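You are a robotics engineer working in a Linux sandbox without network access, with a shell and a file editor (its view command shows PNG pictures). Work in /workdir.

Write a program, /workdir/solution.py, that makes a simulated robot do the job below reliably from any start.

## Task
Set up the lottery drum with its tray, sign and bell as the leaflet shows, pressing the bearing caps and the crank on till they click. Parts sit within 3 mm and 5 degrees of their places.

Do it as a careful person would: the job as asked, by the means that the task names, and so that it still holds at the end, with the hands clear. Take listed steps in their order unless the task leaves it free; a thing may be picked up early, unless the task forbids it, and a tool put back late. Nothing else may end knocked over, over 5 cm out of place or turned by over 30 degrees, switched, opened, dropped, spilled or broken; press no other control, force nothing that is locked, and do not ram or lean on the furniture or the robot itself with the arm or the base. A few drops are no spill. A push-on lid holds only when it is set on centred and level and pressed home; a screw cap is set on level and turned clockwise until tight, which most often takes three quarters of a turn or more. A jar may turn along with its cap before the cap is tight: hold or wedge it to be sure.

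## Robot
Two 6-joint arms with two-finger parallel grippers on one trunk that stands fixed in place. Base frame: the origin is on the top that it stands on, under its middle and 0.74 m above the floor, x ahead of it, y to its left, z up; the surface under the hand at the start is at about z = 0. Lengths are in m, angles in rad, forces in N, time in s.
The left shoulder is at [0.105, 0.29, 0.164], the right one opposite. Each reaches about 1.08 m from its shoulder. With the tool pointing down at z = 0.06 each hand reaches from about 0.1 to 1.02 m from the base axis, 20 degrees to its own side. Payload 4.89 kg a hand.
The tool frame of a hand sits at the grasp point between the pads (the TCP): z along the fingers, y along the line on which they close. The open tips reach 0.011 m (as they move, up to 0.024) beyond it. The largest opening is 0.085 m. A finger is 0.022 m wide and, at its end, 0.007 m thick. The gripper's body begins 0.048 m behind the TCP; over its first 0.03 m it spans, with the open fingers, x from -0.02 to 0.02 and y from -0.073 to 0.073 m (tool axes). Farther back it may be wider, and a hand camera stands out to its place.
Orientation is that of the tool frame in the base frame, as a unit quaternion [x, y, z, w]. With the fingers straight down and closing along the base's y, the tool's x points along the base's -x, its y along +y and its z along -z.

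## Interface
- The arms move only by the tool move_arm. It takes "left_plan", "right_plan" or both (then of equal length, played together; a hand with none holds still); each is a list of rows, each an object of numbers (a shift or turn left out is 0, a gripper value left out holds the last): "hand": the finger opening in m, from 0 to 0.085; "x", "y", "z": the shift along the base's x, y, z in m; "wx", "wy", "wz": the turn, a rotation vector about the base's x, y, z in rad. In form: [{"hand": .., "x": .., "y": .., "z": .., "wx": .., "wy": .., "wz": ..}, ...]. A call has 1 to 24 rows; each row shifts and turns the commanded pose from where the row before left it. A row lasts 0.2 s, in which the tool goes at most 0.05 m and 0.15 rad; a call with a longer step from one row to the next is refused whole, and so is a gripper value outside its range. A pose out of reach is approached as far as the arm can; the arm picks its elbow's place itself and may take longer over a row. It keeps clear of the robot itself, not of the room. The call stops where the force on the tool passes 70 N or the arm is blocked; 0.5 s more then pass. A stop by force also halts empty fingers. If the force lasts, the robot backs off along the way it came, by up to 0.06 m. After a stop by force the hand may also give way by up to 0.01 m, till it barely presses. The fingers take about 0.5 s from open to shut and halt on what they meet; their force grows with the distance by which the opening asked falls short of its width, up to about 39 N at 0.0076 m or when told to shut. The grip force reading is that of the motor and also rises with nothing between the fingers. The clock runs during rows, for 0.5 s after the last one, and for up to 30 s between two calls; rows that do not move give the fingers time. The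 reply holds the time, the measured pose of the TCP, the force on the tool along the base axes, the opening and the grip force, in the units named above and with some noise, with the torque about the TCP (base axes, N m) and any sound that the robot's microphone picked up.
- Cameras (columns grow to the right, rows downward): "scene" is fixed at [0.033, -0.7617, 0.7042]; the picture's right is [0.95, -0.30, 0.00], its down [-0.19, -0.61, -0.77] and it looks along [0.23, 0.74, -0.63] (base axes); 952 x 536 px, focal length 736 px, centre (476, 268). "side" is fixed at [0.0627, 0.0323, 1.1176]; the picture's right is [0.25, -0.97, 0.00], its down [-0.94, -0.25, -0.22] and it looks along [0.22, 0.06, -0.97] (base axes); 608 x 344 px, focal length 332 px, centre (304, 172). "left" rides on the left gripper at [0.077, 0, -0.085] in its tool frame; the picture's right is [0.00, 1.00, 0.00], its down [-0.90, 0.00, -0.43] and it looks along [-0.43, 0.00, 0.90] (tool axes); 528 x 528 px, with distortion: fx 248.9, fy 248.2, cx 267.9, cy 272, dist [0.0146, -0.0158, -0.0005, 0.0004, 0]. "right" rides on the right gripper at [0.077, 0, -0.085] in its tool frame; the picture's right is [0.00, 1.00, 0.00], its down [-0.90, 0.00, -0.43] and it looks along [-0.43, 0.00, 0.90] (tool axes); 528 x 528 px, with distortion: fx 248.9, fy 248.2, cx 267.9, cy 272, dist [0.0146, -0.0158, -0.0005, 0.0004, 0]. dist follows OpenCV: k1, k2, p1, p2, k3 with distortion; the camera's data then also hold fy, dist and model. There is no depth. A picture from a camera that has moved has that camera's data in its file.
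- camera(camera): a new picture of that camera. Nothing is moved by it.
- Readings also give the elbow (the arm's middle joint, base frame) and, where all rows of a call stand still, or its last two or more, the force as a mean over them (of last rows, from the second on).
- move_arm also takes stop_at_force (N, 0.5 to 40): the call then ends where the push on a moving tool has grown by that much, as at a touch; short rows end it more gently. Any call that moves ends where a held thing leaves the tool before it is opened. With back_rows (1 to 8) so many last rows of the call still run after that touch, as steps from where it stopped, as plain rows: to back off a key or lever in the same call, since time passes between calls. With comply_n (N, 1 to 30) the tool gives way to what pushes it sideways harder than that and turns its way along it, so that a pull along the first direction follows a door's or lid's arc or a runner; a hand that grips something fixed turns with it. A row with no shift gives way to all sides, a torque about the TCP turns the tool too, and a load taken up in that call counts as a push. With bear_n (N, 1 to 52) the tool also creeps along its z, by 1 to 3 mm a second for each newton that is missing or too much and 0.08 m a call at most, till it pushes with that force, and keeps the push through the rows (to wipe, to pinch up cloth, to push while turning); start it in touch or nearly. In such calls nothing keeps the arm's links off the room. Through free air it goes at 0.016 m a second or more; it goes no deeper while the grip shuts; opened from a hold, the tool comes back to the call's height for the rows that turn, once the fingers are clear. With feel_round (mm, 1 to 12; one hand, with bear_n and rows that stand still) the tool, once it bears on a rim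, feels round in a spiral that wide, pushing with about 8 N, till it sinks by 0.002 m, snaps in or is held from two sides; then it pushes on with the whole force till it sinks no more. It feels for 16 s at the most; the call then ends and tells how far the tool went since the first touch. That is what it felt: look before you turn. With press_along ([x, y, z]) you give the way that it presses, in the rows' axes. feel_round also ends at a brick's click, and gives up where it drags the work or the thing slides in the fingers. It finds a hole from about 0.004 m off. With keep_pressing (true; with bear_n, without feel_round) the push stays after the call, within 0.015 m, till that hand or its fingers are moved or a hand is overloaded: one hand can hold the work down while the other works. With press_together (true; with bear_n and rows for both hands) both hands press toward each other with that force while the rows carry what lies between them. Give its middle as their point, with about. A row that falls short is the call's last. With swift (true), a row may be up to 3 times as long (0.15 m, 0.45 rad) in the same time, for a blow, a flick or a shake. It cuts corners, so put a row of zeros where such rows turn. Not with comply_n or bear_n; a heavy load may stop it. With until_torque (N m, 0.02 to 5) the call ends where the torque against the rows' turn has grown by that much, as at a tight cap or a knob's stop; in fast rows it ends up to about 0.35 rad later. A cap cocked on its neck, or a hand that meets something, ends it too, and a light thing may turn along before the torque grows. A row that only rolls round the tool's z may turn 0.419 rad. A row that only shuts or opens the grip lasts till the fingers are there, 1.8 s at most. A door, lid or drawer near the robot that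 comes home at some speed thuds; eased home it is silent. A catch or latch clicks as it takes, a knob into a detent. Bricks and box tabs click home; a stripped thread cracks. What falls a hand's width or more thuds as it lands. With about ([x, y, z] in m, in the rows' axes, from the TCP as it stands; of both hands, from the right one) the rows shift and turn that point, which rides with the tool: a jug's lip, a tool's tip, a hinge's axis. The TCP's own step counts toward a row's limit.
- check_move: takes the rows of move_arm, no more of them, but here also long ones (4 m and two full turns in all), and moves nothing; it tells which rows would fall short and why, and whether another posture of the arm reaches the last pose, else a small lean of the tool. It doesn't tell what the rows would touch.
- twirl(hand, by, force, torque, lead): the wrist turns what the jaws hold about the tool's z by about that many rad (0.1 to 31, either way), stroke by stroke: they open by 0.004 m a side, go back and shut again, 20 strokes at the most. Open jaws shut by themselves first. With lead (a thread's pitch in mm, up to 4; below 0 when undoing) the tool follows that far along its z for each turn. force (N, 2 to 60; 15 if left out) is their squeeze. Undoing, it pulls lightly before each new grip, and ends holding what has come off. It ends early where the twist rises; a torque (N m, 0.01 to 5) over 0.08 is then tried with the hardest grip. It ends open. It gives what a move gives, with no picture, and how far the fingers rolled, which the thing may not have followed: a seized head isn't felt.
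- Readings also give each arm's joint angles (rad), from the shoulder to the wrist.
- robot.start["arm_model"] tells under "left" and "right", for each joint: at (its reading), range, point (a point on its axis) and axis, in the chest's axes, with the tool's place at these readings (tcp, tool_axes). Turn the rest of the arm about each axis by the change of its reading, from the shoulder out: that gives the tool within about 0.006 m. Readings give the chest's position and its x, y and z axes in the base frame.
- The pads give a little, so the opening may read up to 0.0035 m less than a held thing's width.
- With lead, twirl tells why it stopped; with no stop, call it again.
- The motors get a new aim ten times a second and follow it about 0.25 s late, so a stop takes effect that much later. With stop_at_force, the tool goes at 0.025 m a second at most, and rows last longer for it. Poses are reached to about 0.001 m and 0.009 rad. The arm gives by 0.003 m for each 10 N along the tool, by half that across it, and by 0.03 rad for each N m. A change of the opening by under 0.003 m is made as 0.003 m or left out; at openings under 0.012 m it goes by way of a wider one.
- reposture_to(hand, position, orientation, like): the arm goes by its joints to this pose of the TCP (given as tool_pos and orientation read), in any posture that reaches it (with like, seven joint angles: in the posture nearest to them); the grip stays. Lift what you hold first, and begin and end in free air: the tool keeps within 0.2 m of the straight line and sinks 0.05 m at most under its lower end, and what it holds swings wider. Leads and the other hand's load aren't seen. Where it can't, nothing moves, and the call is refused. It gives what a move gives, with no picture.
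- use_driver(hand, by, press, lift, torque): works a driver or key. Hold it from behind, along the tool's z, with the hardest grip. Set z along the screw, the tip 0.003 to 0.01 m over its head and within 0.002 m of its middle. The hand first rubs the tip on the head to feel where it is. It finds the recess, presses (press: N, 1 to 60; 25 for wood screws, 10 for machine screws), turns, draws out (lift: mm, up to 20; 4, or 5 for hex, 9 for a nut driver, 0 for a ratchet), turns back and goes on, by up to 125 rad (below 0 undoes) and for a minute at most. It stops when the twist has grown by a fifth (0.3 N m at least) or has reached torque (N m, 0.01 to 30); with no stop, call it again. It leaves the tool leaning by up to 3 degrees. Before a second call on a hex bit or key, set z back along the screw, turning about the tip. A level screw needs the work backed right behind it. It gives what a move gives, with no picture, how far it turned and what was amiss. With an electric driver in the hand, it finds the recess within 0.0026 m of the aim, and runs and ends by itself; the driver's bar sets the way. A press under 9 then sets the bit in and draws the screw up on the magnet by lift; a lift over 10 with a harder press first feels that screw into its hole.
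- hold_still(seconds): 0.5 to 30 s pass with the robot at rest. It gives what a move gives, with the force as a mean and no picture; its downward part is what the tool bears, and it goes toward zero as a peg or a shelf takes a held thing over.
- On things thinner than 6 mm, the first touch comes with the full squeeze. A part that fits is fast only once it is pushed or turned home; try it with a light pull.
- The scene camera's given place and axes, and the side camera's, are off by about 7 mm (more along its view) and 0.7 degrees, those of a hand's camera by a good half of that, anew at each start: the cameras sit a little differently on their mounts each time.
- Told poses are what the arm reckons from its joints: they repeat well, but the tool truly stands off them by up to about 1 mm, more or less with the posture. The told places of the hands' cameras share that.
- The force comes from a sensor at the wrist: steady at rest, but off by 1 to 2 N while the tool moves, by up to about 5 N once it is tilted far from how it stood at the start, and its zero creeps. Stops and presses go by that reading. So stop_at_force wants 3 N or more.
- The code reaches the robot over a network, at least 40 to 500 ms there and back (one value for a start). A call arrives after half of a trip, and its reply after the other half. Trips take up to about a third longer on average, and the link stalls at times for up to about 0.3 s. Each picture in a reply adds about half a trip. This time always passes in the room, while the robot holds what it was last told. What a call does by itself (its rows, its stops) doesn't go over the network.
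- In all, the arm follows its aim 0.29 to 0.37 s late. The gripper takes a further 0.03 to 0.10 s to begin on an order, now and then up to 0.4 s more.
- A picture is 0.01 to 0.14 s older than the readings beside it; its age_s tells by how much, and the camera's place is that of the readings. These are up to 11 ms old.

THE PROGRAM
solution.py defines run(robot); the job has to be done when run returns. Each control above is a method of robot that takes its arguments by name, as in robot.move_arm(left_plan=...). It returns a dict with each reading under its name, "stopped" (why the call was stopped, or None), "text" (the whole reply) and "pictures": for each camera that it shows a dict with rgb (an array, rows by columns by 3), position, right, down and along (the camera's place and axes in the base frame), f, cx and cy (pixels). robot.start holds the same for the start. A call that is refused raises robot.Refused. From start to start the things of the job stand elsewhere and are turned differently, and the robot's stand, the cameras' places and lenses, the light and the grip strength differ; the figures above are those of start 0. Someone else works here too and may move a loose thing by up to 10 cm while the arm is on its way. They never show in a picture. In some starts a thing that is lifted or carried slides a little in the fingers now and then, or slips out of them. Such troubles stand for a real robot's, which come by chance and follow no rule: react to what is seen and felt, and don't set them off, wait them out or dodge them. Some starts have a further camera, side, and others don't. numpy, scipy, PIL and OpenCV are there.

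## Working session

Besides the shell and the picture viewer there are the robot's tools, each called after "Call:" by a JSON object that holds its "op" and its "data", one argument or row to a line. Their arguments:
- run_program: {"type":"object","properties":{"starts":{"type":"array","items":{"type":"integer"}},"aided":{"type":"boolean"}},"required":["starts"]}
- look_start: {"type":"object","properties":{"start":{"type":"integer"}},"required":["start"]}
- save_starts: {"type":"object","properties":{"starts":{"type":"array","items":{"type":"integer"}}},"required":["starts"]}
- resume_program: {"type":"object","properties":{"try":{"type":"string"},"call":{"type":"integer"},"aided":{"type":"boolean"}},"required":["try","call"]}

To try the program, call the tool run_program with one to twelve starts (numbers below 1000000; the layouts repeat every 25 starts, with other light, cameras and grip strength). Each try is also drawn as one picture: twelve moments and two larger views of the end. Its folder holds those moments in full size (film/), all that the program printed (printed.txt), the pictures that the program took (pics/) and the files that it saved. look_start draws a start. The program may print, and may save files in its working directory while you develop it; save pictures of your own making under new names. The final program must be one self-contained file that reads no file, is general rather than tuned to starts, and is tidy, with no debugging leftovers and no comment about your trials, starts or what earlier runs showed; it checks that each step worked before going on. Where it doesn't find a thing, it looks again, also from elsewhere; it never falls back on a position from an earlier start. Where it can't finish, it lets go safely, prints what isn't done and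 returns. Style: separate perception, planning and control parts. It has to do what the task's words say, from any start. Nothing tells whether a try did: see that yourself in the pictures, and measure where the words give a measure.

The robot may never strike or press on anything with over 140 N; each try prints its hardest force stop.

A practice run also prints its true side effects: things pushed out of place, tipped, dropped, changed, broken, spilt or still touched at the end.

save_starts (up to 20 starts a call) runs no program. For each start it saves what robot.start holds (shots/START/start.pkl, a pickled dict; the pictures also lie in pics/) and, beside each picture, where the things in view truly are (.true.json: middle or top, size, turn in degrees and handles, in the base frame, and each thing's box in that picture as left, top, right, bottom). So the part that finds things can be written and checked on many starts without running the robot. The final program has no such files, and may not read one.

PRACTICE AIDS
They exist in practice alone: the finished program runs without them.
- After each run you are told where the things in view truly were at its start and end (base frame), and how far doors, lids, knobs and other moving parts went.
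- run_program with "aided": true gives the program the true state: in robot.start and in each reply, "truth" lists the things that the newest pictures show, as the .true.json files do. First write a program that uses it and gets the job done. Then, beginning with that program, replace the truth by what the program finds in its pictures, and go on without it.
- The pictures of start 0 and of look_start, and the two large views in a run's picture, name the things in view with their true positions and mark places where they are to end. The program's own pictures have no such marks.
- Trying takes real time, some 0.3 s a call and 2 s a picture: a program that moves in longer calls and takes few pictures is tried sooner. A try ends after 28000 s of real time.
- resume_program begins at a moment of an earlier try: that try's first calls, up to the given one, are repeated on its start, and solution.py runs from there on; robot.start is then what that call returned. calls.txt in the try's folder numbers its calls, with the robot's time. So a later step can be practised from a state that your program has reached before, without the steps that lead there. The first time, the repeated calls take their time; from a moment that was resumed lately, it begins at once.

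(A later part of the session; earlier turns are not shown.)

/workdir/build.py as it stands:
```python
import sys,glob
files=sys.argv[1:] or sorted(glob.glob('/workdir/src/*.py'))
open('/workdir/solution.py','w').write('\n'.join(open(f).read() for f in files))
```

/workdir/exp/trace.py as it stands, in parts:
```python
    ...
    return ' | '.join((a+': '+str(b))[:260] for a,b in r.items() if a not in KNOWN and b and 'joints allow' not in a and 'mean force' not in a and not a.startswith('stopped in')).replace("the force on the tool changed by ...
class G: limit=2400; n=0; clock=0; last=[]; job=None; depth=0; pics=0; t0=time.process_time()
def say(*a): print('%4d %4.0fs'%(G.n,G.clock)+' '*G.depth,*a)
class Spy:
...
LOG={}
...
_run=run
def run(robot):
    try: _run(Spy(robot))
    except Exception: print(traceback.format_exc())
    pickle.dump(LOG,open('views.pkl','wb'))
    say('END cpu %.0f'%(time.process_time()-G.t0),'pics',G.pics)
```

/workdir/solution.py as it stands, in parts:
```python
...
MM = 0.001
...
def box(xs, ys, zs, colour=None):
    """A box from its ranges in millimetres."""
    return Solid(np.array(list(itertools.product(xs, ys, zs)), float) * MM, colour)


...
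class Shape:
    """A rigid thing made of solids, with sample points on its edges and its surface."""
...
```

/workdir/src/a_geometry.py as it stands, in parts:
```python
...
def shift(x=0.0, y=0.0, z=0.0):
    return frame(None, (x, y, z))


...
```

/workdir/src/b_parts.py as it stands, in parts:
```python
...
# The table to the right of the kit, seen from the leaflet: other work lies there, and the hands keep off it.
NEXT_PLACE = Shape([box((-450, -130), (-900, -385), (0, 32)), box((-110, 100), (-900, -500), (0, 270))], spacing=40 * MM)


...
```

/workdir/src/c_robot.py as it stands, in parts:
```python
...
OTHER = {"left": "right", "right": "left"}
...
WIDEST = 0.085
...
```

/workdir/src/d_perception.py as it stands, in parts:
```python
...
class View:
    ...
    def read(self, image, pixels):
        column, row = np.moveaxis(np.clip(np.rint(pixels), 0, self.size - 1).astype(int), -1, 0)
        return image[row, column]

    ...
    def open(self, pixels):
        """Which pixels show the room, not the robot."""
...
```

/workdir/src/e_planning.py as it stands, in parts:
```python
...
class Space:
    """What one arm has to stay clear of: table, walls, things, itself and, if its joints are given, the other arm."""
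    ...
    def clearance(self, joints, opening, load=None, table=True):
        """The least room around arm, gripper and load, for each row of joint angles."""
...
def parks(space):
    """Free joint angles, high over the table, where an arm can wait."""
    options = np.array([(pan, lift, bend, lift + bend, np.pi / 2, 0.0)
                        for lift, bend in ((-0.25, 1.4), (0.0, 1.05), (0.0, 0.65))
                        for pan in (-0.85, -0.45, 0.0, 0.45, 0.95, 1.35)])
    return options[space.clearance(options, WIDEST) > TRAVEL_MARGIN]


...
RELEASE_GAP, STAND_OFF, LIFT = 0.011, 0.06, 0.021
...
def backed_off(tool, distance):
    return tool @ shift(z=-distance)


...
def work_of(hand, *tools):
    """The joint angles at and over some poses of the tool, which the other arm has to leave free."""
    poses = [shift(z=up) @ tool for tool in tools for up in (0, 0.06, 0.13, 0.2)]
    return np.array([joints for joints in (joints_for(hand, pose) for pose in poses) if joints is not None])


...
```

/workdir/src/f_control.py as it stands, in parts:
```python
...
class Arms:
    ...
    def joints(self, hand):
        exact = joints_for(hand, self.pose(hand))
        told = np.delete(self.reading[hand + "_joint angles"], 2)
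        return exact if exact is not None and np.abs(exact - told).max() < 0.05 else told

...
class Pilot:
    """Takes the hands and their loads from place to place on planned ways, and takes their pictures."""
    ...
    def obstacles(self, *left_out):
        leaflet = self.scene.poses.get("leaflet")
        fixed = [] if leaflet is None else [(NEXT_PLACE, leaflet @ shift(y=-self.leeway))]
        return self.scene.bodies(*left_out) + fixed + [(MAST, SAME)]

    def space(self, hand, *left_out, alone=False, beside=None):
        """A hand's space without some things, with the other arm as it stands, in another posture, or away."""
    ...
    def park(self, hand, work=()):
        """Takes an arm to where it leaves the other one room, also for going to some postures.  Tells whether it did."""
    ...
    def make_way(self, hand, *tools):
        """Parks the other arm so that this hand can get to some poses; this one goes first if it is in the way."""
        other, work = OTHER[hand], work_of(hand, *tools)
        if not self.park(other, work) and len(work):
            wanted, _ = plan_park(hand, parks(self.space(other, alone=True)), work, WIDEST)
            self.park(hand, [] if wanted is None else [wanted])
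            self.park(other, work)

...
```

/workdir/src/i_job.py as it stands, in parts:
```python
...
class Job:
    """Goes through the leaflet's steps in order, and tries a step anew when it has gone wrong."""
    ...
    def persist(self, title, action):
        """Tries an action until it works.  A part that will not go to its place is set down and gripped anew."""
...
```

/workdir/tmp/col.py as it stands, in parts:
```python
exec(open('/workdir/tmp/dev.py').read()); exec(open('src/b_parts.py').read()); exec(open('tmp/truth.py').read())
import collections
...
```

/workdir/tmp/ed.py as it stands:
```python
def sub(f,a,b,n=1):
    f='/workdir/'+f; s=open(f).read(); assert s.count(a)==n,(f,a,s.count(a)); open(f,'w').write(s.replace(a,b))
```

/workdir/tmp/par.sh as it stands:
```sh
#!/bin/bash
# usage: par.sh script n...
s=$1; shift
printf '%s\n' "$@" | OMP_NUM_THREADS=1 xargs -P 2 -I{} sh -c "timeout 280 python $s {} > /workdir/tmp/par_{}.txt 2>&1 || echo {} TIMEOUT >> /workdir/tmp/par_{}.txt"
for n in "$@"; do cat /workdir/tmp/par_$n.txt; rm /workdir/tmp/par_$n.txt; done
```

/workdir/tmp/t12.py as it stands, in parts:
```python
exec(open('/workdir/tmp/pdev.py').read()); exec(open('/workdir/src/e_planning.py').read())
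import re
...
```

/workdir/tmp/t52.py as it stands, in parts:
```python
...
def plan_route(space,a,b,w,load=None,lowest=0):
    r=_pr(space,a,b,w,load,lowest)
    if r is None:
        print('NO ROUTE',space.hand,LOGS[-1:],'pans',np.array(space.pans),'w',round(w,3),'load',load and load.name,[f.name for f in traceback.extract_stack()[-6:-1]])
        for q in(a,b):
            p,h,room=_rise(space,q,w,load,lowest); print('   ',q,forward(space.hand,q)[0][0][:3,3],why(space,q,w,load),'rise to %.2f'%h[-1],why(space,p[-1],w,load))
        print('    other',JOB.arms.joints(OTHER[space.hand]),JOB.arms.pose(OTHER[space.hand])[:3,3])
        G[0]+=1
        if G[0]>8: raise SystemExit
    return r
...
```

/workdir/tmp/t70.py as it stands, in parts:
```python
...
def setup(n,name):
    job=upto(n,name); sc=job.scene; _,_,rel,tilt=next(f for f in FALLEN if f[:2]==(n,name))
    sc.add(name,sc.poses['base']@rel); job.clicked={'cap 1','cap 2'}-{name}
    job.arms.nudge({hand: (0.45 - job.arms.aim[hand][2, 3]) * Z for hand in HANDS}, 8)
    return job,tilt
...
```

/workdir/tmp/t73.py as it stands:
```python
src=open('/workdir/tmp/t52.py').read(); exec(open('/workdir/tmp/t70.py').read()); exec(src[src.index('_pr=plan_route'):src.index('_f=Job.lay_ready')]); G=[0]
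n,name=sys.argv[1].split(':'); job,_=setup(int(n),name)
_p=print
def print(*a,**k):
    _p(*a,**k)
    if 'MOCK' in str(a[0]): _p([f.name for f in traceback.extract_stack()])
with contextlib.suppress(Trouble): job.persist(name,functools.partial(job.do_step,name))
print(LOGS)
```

```bash
cd /workdir && time tmp/par.sh tmp/t52.py 0 1 2 3 4 5 6 7 8 9 10 11
```

```text
== 0
0 OK sim 568 cpu 13 post 1:l/12/0-0°/0.4 post 2:l/12/0-0°/0.1 tray:r/50/0-0°/1.1 drum:r/54/0-0°/0.1 cap 1:l/37/15-15°/1.6 cap 2:l/37/15-15°/1.5 roll -90 crank:r/22/0-0°/0.6 roll -0 sign:l/6/0-0°/0.1 bell:r/16/0-0°/0.1 roll -0
== 1
NO ROUTE left ['crank:r/22/0-20°/1.2'] pans [-0.54  3.14] w 0.0 load None ['make_way', 'park', 'go', 'go_over', 'route']
    [ 1.22  0.49  1.66  1.8   2.36 -0.06] [ 0.29 -0.1   0.13] {'self': 9, 'otherarm': 8} rise to 0.13 {'self': 9, 'otherarm': 8}
    [ 0.   -0.25  1.4   1.15  1.57  0.  ] [0.41 0.29 0.49] {} rise to 0.49 {}
    other [ 0.67  0.37  1.54  1.64  1.34 -0.88] [0.38 0.07 0.18]
NO ROUTE left ['crank:r/22/0-20°/1.2'] pans [-0.54  3.14] w 0.0 load None ['make_way', 'park', 'go', 'go_over', 'route']
    [ 1.22  0.49  1.66  1.8   2.36 -0.06] [ 0.29 -0.1   0.13] {'self': 9, 'otherarm': 8} rise to 0.13 {'self': 9, 'otherarm': 8}
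    [0.   0.   1.05 1.05 1.57 0.  ] [0.5  0.29 0.54] {} rise to 0.54 {}
    other [ 0.67  0.37  1.54  1.64  1.34 -0.88] [0.38 0.07 0.18]
1 OK sim 559 cpu 43 post 1:r/12/0-0°/0.7 post 2:r/12/0-0°/0.4 tray:r/70/0-0°/1.5 drum:r/54/0-0°/0.3 cap 1:r/37/15-15°/1.7 cap 2:r/37/15-15°/1.8 roll -70 crank:r/22/0-20°/1.2 roll 0 sign:r/6/0-0°/0.5 bell:r/16/0-0°/0.0 roll 0
== 2
2 OK sim 586 cpu 19 post 1:l/12/0-0°/0.4 post 2:l/12/0-0°/0.1 tray:r/50/0-0°/1.2 drum:r/54/0-0°/0.2 cap 1:r/19/0-0°/1.6 cap 1:r/37/15-15°/1.5 cap 2:l/37/15-15°/1.5 roll -90 crank:r/22/0-0°/0.6 roll -0 sign:l/6/0-0°/0.1 bell:r/16/0-0°/0.3 roll -0
== 3
NO ROUTE right ['bell:l/16/15-15°/1.2'] pans [-3.14  3.14] w 0.017 load None ['make_way', 'park', 'go', 'go_over', 'route']
    [-0.85  0.    0.65  0.65  1.57  0.  ] [ 0.38 -0.59  0.66] {} rise to 0.66 {}
    [1.35 0.   0.65 0.65 1.57 0.  ] [ 0.   -0.06  0.66] {} rise to 0.66 {}
    other [ 1.34  0.25  1.77  1.91  1.9  -1.26] [ 0.13 -0.11  0.17]
3 OK sim 578 cpu 27 post 1:r/12/0-0°/0.7 post 2:r/12/0-0°/0.4 tray:r/70/0-0°/2.0 drum:r/54/0-0°/0.2 cap 1:r/37/15-15°/1.8 cap 2:r/37/15-15°/1.7 roll -90 crank:l/22/0-0°/0.9 roll 0 sign:r/6/0-0°/0.4 bell:l/16/15-15°/1.2 roll 0
== 4
NO ROUTE left ['post 2:l/12/0-0°/0.1'] pans [-3.14  3.14] w 0.0 load None ['__enter__', 'working_at', 'make_way', 'park', 'route']
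    [0.67 0.24 1.74 1.98 1.57 0.89] [ 0.42 -0.03  0.18] {'post11': 18} rise to 0.45 {}
    [ 0.96 -0.27  2.09  1.68  1.35  1.  ] [0.1  0.04 0.23] {'plane2': -34} rise to 0.23 {'plane2': -34}
    other [ 0.   -0.25  1.4   1.15  1.57 -0.  ] [ 0.41 -0.29  0.49]
NO ROUTE left ['post 2:l/12/0-0°/0.1'] pans [-3.14  3.14] w 0.0 load None ['__enter__', 'working_at', 'make_way', 'park', 'route']
    [0.67 0.24 1.74 1.98 1.57 0.89] [ 0.42 -0.03  0.18] {'post11': 18} rise to 0.45 {}
    [ 0.96 -0.27  2.09  1.68  1.35  1.  ] [0.1  0.04 0.23] {'plane2': -34} rise to 0.23 {'plane2': -34}
    other [ 0.   -0.25  1.4   1.15  1.57 -0.  ] [ 0.41 -0.29  0.49]
NO ROUTE left ['post 2:l/12/0-0°/0.1'] pans [-3.14  3.14] w 0.0 load None ['__enter__', 'working_at', 'make_way', 'park', 'route']
    [0.67 0.24 1.74 1.98 1.57 0.89] [ 0.42 -0.03  0.18] {'post11': 18} rise to 0.38 {'gripper14': 21}
    [ 0.96 -0.27  2.09  1.68  1.35  1.  ] [0.1  0.04 0.23] {'plane2': -34} rise to 0.23 {'plane2': -34}
    other [ 0.   -0.25  1.4   1.15  1.57 -0.  ] [ 0.41 -0.29  0.49]
NO ROUTE left ['post 2:l/12/0-0°/0.1'] pans [-3.14  3.14] w 0.0 load None ['__enter__', 'working_at', 'make_way', 'park', 'route']
    [0.67 0.24 1.74 1.98 1.57 0.89] [ 0.42 -0.03  0.18] {'post11': 18} rise to 0.45 {}
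    [ 0.96 -0.27  2.09  1.68  1.35  1.  ] [0.1  0.04 0.23] {'plane2': -34} rise to 0.23 {'plane2': -34}
    other [ 0.   -0.25  1.4   1.15  1.57 -0.  ] [ 0.41 -0.29  0.49]
NO ROUTE left ['post 2:l/12/0-0°/0.1'] pans [-3.14  3.14] w 0.0 load None ['__enter__', 'working_at', 'make_way', 'park', 'route']
    [ 0.45  0.    1.05  1.05  1.57 -0.  ] [0.4  0.11 0.54] {} rise to 0.54 {}
    [ 0.96 -0.27  2.09  1.68  1.35  1.  ] [0.1  0.04 0.23] {'plane2': -34} rise to 0.23 {'plane2': -34}
    other [ 0.   -0.25  1.4   1.15  1.57 -0.  ] [ 0.41 -0.29  0.49]
NO ROUTE left ['post 2:l/12/0-0°/0.1'] pans [-3.14  3.14] w 0.0 load None ['__enter__', 'working_at', 'make_way', 'park', 'route']
    [ 0.45  0.    1.05  1.05  1.57 -0.  ] [0.4  0.11 0.54] {} rise to 0.54 {}
    [ 0.96 -0.27  2.09  1.68  1.35  1.  ] [0.1  0.04 0.23] {'plane2': -34} rise to 0.23 {'plane2': -34}
    other [ 0.   -0.25  1.4   1.15  1.57 -0.  ] [ 0.41 -0.29  0.49]
NO ROUTE left ['post 2:l/12/0-0°/0.1'] pans [-3.14  3.14] w 0.0 load None ['__enter__', 'working_at', 'make_way', 'park', 'route']
    [ 0.45  0.    1.05  1.05  1.57 -0.  ] [0.4  0.11 0.54] {} rise to 0.54 {}
    [ 0.96 -0.27  2.09  1.68  1.35  1.  ] [0.1  0.04 0.23] {'plane2': -34} rise to 0.23 {'plane2': -34}
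    other [ 0.   -0.25  1.4   1.15  1.57 -0.  ] [ 0.41 -0.29  0.49]
NO ROUTE left ['post 2:l/12/0-0°/0.1'] pans [-3.14  3.14] w 0.0 load None ['__enter__', 'working_at', 'make_way', 'park', 'route']
    [ 0.45  0.    1.05  1.05  1.57 -0.  ] [0.4  0.11 0.54] {} rise to 0.54 {}
    [ 0.96 -0.27  2.09  1.68  1.35  1.  ] [0.1  0.04 0.23] {'plane2': -34} rise to 0.23 {'plane2': -34}
    other [ 0.   -0.25  1.4   1.15  1.57 -0.  ] [ 0.41 -0.29  0.49]
NO ROUTE left ['bell:l/16/0-0°/0.6'] pans [-3.14  3.14] w 0.0 load None ['look_at', 'go_to_best', 'make_way', 'park', 'route']
    [ 0.67 -0.12  2.16  2.03  1.57 -2.24] [0.29 0.07 0.17] {'bell11': 26} rise to 0.19 {'plane2': 23}
    [ 1.02 -0.19  1.76  1.77  1.87 -2.15] [ 0.24 -0.    0.37] {'plane2': -7} rise to 0.46 {'plane2': 2}
    other [0.95 0.   0.65 0.65 1.57 0.  ] [ 0.15 -0.07  0.66]
== 5
5 OK sim 573 cpu 14 post 1:l/12/0-0°/0.3 post 2:l/12/0-0°/0.0 tray:l/50/0-0°/1.0 drum:r/54/0-0°/0.3 cap 1:l/37/15-15°/1.4 cap 2:r/37/15-15°/1.9 roll -90 crank:r/22/0-0°/0.7 roll -0 sign:l/6/0-0°/0.1 bell:l/16/0-0°/0.2 roll -0
== 6
6 OK sim 558 cpu 16 post 1:l/12/0-0°/0.5 post 2:l/12/0-0°/0.2 tray:l/50/0-0°/1.2 drum:r/54/0-0°/0.1 cap 1:r/37/15-15°/1.9 cap 2:l/37/15-15°/1.5 roll -90 crank:l/22/0-0°/0.7 roll -0 sign:l/6/0-0°/0.2 bell:l/16/0-0°/0.8 roll -0
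== 7
7 OK sim 549 cpu 16 post 1:l/12/0-0°/0.4 post 2:l/12/0-0°/0.1 tray:r/50/0-0°/1.3 drum:r/54/0-0°/0.2 cap 1:l/37/30-30°/2.2 cap 2:l/37/15-15°/1.4 roll -90 crank:r/22/0-0°/0.6 roll -0 sign:l/6/0-0°/0.2 bell:r/16/15-15°/0.8 roll -0
== 8
8 OK sim 549 cpu 18 post 1:l/12/0-0°/0.5 post 2:l/12/0-0°/0.1 tray:r/50/0-0°/1.6 drum:r/54/0-0°/0.2 cap 1:l/37/15-15°/1.4 cap 2:l/37/15-15°/1.7 roll -90 crank:r/22/0-0°/0.6 roll -0 sign:l/6/0-0°/0.2 bell:r/16/0-0°/0.2 roll -0
== 9
NO ROUTE left ['cap 2:l/37/15-15°/1.6'] pans [-3.14  3.14] w 0.0 load cap 2 ['__enter__', 'working_at', 'make_way', 'park', 'route']
    [ 0.15 -0.25  2.57  2.06  1.56  0.03] [0.25 0.25 0.05] {'plane0': 21} rise to 0.46 {}
    [ 0.86 -0.29  1.85  1.7   1.35  2.15] [ 0.18 -0.01  0.36] {'plane2': -6} rise to 0.46 {'plane2': 3}
    other [ 0.   -0.25  1.4   1.15  1.57  0.  ] [ 0.41 -0.29  0.49]
NO ROUTE left ['cap 2:l/37/15-15°/1.6'] pans [-3.14  3.14] w 0.0 load cap 2 ['__enter__', 'working_at', 'make_way', 'park', 'route']
    [ 0.15 -0.25  2.57  2.06  1.56  0.03] [0.25 0.25 0.05] {'plane0': 21} rise to 0.46 {}
    [ 0.86 -0.29  1.85  1.7   1.35  2.15] [ 0.18 -0.01  0.36] {'plane2': -6} rise to 0.46 {'plane2': 3}
    other [ 0.   -0.25  1.4   1.15  1.57  0.  ] [ 0.41 -0.29  0.49]
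NO ROUTE left ['cap 2:l/37/15-15°/1.6'] pans [-3.14  3.14] w 0.0 load cap 2 ['__enter__', 'working_at', 'make_way', 'park', 'route']
    [ 0.15 -0.25  2.57  2.06  1.56  0.03] [0.25 0.25 0.05] {'plane0': 21} rise to 0.46 {}
    [ 0.86 -0.29  1.85  1.7   1.35  2.15] [ 0.18 -0.01  0.36] {'plane2': -6} rise to 0.46 {'plane2': 3}
    other [ 0.   -0.25  1.4   1.15  1.57  0.  ] [ 0.41 -0.29  0.49]
NO ROUTE left ['cap 2:l/37/15-15°/1.6'] pans [-3.14  3.14] w 0.0 load cap 2 ['__enter__', 'working_at', 'make_way', 'park', 'route']
    [ 0.15 -0.25  2.57  2.06  1.56  0.03] [0.25 0.25 0.05] {'plane0': 21} rise to 0.46 {}
    [ 0.86 -0.29  1.85  1.7   1.35  2.15] [ 0.18 -0.01  0.36] {'plane2': -6} rise to 0.46 {'plane2': 3}
    other [ 0.   -0.25  1.4   1.15  1.57  0.  ] [ 0.41 -0.29  0.49]
NO ROUTE left ['cap 2:l/37/15-15°/1.6'] pans [-3.14  3.14] w 0.0 load cap 2 ['__enter__', 'working_at', 'make_way', 'park', 'route']
    [ 0.   -0.25  1.4   1.15  1.57 -0.  ] [0.41 0.29 0.49] {} rise to 0.49 {}
    [ 0.86 -0.29  1.85  1.7   1.35  2.15] [ 0.18 -0.01  0.36] {'plane2': -6} rise to 0.46 {'plane2': 3}
    other [ 0.   -0.25  1.4   1.15  1.57  0.  ] [ 0.41 -0.29  0.49]
NO ROUTE left ['cap 2:l/37/15-15°/1.6'] pans [-3.14  3.14] w 0.0 load cap 2 ['__enter__', 'working_at', 'make_way', 'park', 'route']
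    [ 0.   -0.25  1.4   1.15  1.57 -0.  ] [0.41 0.29 0.49] {} rise to 0.49 {}
    [ 0.86 -0.29  1.85  1.7   1.35  2.15] [ 0.18 -0.01  0.36] {'plane2': -6} rise to 0.46 {'plane2': 3}
    other [ 0.   -0.25  1.4   1.15  1.57  0.  ] [ 0.41 -0.29  0.49]
NO ROUTE left ['cap 2:l/37/15-15°/1.6'] pans [-3.14  3.14] w 0.0 load cap 2 ['__enter__', 'working_at', 'make_way', 'park', 'route']
    [ 0.   -0.25  1.4   1.15  1.57 -0.  ] [0.41 0.29 0.49] {} rise to 0.49 {}
    [ 0.86 -0.29  1.85  1.7   1.35  2.15] [ 0.18 -0.01  0.36] {'plane2': -6} rise to 0.46 {'plane2': 3}
    other [ 0.   -0.25  1.4   1.15  1.57  0.  ] [ 0.41 -0.29  0.49]
NO ROUTE left ['cap 2:l/37/15-15°/1.6'] pans [-3.14  3.14] w 0.0 load cap 2 ['__enter__', 'working_at', 'make_way', 'park', 'route']
    [ 0.   -0.25  1.4   1.15  1.57 -0.  ] [0.41 0.29 0.49] {} rise to 0.49 {}
    [ 0.86 -0.29  1.85  1.7   1.35  2.15] [ 0.18 -0.01  0.36] {'plane2': -6} rise to 0.46 {'plane2': 3}
    other [ 0.   -0.25  1.4   1.15  1.57  0.  ] [ 0.41 -0.29  0.49]
9 OK sim 584 cpu 22 post 1:l/12/0-0°/0.5 post 2:l/12/0-0°/0.2 tray:r/50/0-0°/1.3 drum:r/54/0-0°/0.2 cap 1:l/37/15-15°/1.5 cap 2:l/37/15-15°/1.6 roll -90 crank:l/22/0-0°/1.0 roll 0 sign:l/6/0-0°/0.3 bell:l/16/15-15°/2.0 roll 0
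== 10
NO ROUTE left ['roll -90'] pans [-3.14  3.14] w 0.0 load None ['__enter__', 'working_at', 'make_way', 'park', 'route']
    [ 1.35 -0.    0.65  0.65  1.57  0.  ] [0.   0.06 0.66] {} rise to 0.66 {}
    [ 1.18  0.44  1.33  1.77  1.57 -0.68] [ 0.19 -0.25  0.23] {} rise to 0.31 {'gripper14': 28}
    other [0.79 0.04 1.74 1.78 1.57 0.26] [0.32 0.03 0.27]
10 OK sim 583 cpu 27 post 1:l/12/0-0°/0.5 post 2:l/12/0-0°/0.1 tray:r/50/0-0°/1.2 drum:r/54/0-0°/0.1 cap 1:r/37/15-15°/1.7 cap 2:r/37/15-15°/1.8 roll -90 crank:l/22/0-0°/0.8 roll -0 sign:r/6/0-0°/0.5 bell:l/16/0-0°/0.4 roll -0
== 11
11 OK sim 548 cpu 14 post 1:l/12/0-0°/0.5 post 2:l/12/0-0°/0.1 tray:l/50/0-0°/1.1 drum:r/54/0-0°/0.2 cap 1:l/37/15-15°/1.5 cap 2:l/37/15-15°/1.5 roll -90 crank:l/22/0-0°/0.7 roll -0 sign:l/6/0-0°/0.2 bell:l/16/0-0°/0.6 roll -0
real	2m21.004s
user	4m36.092s
sys	0m0.875s
```

```bash
cd /workdir && cat > tmp/t75.py <<'E'
exec(open('/workdir/tmp/t70.py').read())
n,name=sys.argv[1].split(':'); job,_=setup(int(n),name)
_pk=Pilot.park
def pk(s,hand,work=()):
    print('park',hand,'now',s.arms.joints(hand),'other',s.arms.joints(OTHER[hand]))
    W=np.vstack([s.arms.joints(OTHER[hand]),*work])
    for o in parks(s.space(hand,alone=True)): print('    ',o[:3],'free now %.0f'%(1e3*s.space(hand).clearance(o,WIDEST)[0]),(1e3*Space(OTHER[hand],other_joints=o).clearance(W,WIDEST,table=False)).round())
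    r=_pk(s,hand,work); print('  ->',r,s.arms.joints(hand)); return r
_p=Job.pick
def p(s,name,carry):
    if LOGS: Pilot.park=pk
    return _p(s,name,carry)
Job.pick=p
ATTEMPTS=1
with contextlib.suppress(Trouble): job.persist(name,functools.partial(job.do_step,name))
print(LOGS)
E
python tmp/t75.py "7:cap 2"
```

```text
park right now [0.01 0.29 0.97 1.26 1.57 0.01] other [ 0.88  0.46  1.16  1.63  1.57 -1.74]
     [-0.85 -0.25  1.4 ] free now 40 [ 40. -44. -39. -31. -29.]
     [-0.45 -0.25  1.4 ] free now 40 [ 40. -15.  -3.  10.  25.]
     [ 0.   -0.25  1.4 ] free now -35 [-40.  27.  27.  27.   9.]
     [ 0.45 -0.25  1.4 ] free now -38 [-45.  27.  27.  18. -26.]
     [ 0.95 -0.25  1.4 ] free now 40 [ 38.   2. -14.   3.  -1.]
     [ 1.35 -0.25  1.4 ] free now 27 [40.  9. 25.  8. 19.]
     [-0.85  0.    1.05] free now 40 [ 40. -46. -46. -44. -44.]
     [-0.45  0.    1.05] free now 40 [ 40. -21. -20. -20. -21.]
     [0.   0.   1.05] free now 40 [27. 27. 27. 27. 27.]
     [0.45 0.   1.05] free now -47 [-53.  27.  27.  27.  15.]
     [0.95 0.   1.05] free now 35 [ 22.   2. -18.  -9. -12.]
     [1.35 0.   1.05] free now 21 [  7.   2. -21. -37. -27.]
     [-0.85  0.    0.65] free now 40 [ 40. -46. -46. -44. -44.]
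     [-0.45  0.    0.65] free now 40 [ 40. -21. -20. -20. -21.]
     [0.   0.   0.65] free now 40 [40. 27. 27. 27. 27.]
     [0.45 0.   0.65] free now 40 [40. 27. 27. 27. 27.]
     [0.95 0.   0.65] free now 40 [40. 27. 27. 27. 27.]
     [1.35 0.   0.65] free now 40 [40. 27. 27. 27. 27.]
  -> True [-0.    0.    1.05  1.05  1.57 -0.  ]
cap 2: there is no free way for the left hand.
['cap 2:l/37/0-0°/0.6', 'cap 2:l/37/45-45°/3.4']
```

```bash
cd /workdir && python - <<'E'
exec(open('tmp/ed.py').read())
sub('src/e_planning.py','''    """The joint angles at and over some poses of the tool, which the other arm has to leave free."""
    poses = [shift(z=up) @ tool for tool in tools for up in (0, 0.06, 0.13, 0.2)]
''','''    """The joint angles at, behind and over some poses of the tool, which the other arm has to leave free."""
    steps = ((0, 0), (0, 0.06), (STAND_OFF, 0), (STAND_OFF, 0.08), (0, 0.13), (0, 0.2))
    poses = [shift(z=up) @ backed_off(tool, back) for tool in tools for back, up in steps]
''')
sub('src/f_control.py','''        other, work = OTHER[hand], work_of(hand, *tools)
''','''        other, space = OTHER[hand], self.space(hand, alone=True)
        work = sorted(work_of(hand, *tools), key=lambda joints: space.clearance(joints, 0.0, self.loads[hand])[0])
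''')
sub('src/f_control.py','''        if not self.park(other, work) and len(work):''','''        if not self.park(other, work) and work:''')
sub('tmp/t52.py','''    if r is None:
''','''    if r is None and 'park' in [f.name for f in traceback.extract_stack()]: LOGS.append('np')
    elif r is None:
''')
E
timeout 280 python tmp/t73.py "7:cap 2"; time tmp/par.sh tmp/t52.py 0 1 2 3 4 5 6 7 8 9 10 11 | grep -v ==
```

```text
['cap 2:l/37/0-0°/0.6', 'cap 2:l/37/45-45°/3.4']
0 OK sim 568 cpu 15 post 1:l/12/0-0°/0.4 post 2:l/12/0-0°/0.1 tray:r/50/0-0°/1.1 drum:r/54/0-0°/0.1 cap 1:l/37/15-15°/1.6 cap 2:l/37/15-15°/1.5 roll -90 crank:r/22/0-0°/0.6 roll -0 sign:l/6/0-0°/0.1 bell:r/16/0-0°/0.1 roll -0
1 OK sim 561 cpu 46 post 1:r/12/0-0°/0.7 post 2:r/12/0-0°/0.4 tray:r/70/0-0°/1.5 drum:r/54/0-0°/0.3 cap 1:r/37/15-15°/1.7 cap 2:r/37/15-15°/1.9 roll -70 crank:r/22/0-20°/1.2 np np roll 0 sign:r/6/0-0°/0.5 bell:r/16/0-0°/0.0 roll 0
2 OK sim 586 cpu 20 post 1:l/12/0-0°/0.4 post 2:l/12/0-0°/0.1 tray:r/50/0-0°/1.2 drum:r/54/0-0°/0.2 cap 1:r/19/0-0°/1.6 cap 1:r/37/15-15°/1.5 cap 2:l/37/15-15°/1.5 roll -90 crank:r/22/0-0°/0.6 roll -0 sign:l/6/0-0°/0.1 bell:r/16/0-0°/0.3 roll -0
3 OK sim 578 cpu 30 post 1:r/12/0-0°/0.7 post 2:r/12/0-0°/0.4 tray:r/70/0-0°/2.0 drum:r/54/0-0°/0.2 cap 1:r/37/15-15°/1.8 cap 2:r/37/15-15°/1.7 roll -90 crank:l/22/0-0°/0.9 roll 0 sign:r/6/0-0°/0.4 bell:l/16/15-15°/1.2 np roll 0
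4 OK sim 613 cpu 48 post 1:r/12/0-0°/0.7 post 2:l/12/0-0°/0.1 tray:l/70/15-15°/2.4 drum:r/54/0-0°/0.1 cap 1:r/37/15-15°/1.7 cap 2:l/37/15-15°/1.6 roll -110 crank:l/22/0-20°/1.0 roll -0 sign:r/6/0-0°/0.5 bell:l/16/0-0°/0.6 roll -0
5 OK sim 573 cpu 15 post 1:l/12/0-0°/0.3 post 2:l/12/0-0°/0.0 tray:l/50/0-0°/1.0 drum:r/54/0-0°/0.3 cap 1:l/37/15-15°/1.4 cap 2:r/37/15-15°/1.9 roll -90 crank:r/22/0-0°/0.7 roll -0 sign:l/6/0-0°/0.1 bell:l/16/0-0°/0.2 roll -0
6 OK sim 559 cpu 20 post 1:l/12/0-0°/0.5 post 2:l/12/0-0°/0.2 tray:l/50/0-0°/1.2 drum:r/54/0-0°/0.1 cap 1:r/37/15-15°/1.9 cap 2:l/37/15-15°/1.5 roll -90 crank:l/22/0-0°/0.7 roll -0 sign:l/6/0-0°/0.2 bell:l/16/0-0°/0.8 roll -0
7 OK sim 549 cpu 18 post 1:l/12/0-0°/0.4 post 2:l/12/0-0°/0.1 tray:r/50/0-0°/1.3 drum:r/54/0-0°/0.2 cap 1:l/37/30-30°/2.2 cap 2:l/37/15-15°/1.4 roll -90 crank:r/22/0-0°/0.6 roll -0 sign:l/6/0-0°/0.2 bell:r/16/15-15°/0.8 roll -0
8 OK sim 549 cpu 21 post 1:l/12/0-0°/0.5 post 2:l/12/0-0°/0.1 tray:r/50/0-0°/1.6 drum:r/54/0-0°/0.2 cap 1:l/37/15-15°/1.4 cap 2:l/37/15-15°/1.7 roll -90 crank:r/22/0-0°/0.6 roll -0 sign:l/6/0-0°/0.2 bell:r/16/0-0°/0.2 roll -0
9 OK sim 590 cpu 41 post 1:l/12/0-0°/0.5 post 2:l/12/0-0°/0.2 tray:r/50/0-0°/1.3 drum:r/54/0-0°/0.2 cap 1:l/37/15-15°/1.5 cap 2:l/37/15-15°/1.6 roll -90 np np np np crank:l/22/0-0°/1.0 roll 0 sign:l/6/0-0°/0.3 bell:l/16/15-15°/2.0 roll 0
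10 OK sim 583 cpu 30 post 1:l/12/0-0°/0.5 post 2:l/12/0-0°/0.1 tray:r/50/0-0°/1.2 drum:r/54/0-0°/0.1 cap 1:r/37/15-15°/1.7 cap 2:r/37/15-15°/1.8 roll -90 np crank:l/22/0-0°/0.8 roll -0 sign:r/6/0-0°/0.5 bell:l/16/0-0°/0.4 roll -0
11 OK sim 548 cpu 15 post 1:l/12/0-0°/0.5 post 2:l/12/0-0°/0.1 tray:l/50/0-0°/1.1 drum:r/54/0-0°/0.2 cap 1:l/37/15-15°/1.5 cap 2:l/37/15-15°/1.5 roll -90 crank:l/22/0-0°/0.7 roll -0 sign:l/6/0-0°/0.2 bell:l/16/0-0°/0.6 roll -0
real	2m49.670s
user	5m17.861s
sys	0m0.985s
```

View /workdir/tmp/o.png

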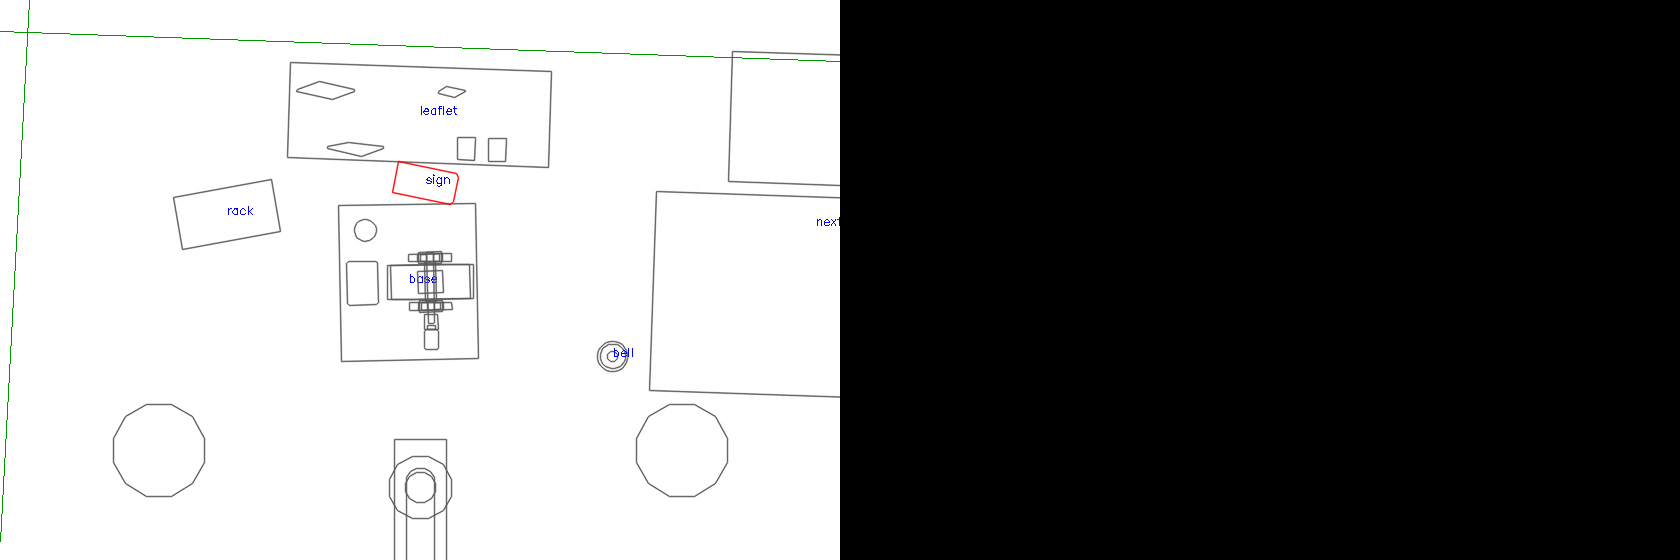

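```bash
cd /workdir && python - <<'E'
exec(open('tmp/ed.py').read())
sub('src/b_parts.py','''NEXT_PLACE = Shape([box((-450, -130), (-900, -385), (0, 32)), box((-110, 100), (-900, -500), (0, 270))], spacing=40 * MM)
''','''NEXT_PLACE = Shape([box((-450, -130), (-900, -385), (0, 32))], spacing=40 * MM)
NEXT_STAND = Shape([box((-110, 100), (-900, -500), (0, 270))], spacing=40 * MM)
''')
sub('src/f_control.py','[(NEXT_PLACE, leaflet @ shift(y=-self.leeway))]','[(NEXT_PLACE, leaflet @ shift(y=-self.leeway)), (NEXT_STAND, leaflet)]')
s=open('exp/trace.py').read()
s=s.replace('''def run(robot):
    try: _run(Spy(robot))
    except Exception: print(traceback.format_exc())
    pickle.dump(LOG,open('views.pkl','wb'))
    say('END cpu %.0f'%(time.process_time()-G.t0),'pics',G.pics)''','''def run(robot):
    try: _run(Spy(robot))
    except Exception: print(traceback.format_exc())
    pickle.dump(LOG,open('views.pkl','wb'))
    print('END %d calls %.0fs cpu %.0f'%(G.n,G.clock,time.process_time()-G.t0),'pics',G.pics)''')
s=s.replace('''def say(*a): print('%4d %4.0fs'%(G.n,G.clock)+' '*G.depth,*a)''','''_print=print
def say(*a):
    with open('trace.txt','a') as f: _print('%4d %4.0fs'%(G.n,G.clock)+' '*G.depth,*a,file=f)
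def print(*a): say('PRINT',*a); _print('%d %.0fs'%(G.n,G.clock),*a)''')
s=s.replace('limit=2400','limit=3600')
open('exp/trace.py','w').write(s)
E
python build.py src/*.py exp/trace.py && python -c "
import ast;ast.parse(open('solution.py').read())"
```

```text
(no output)
```

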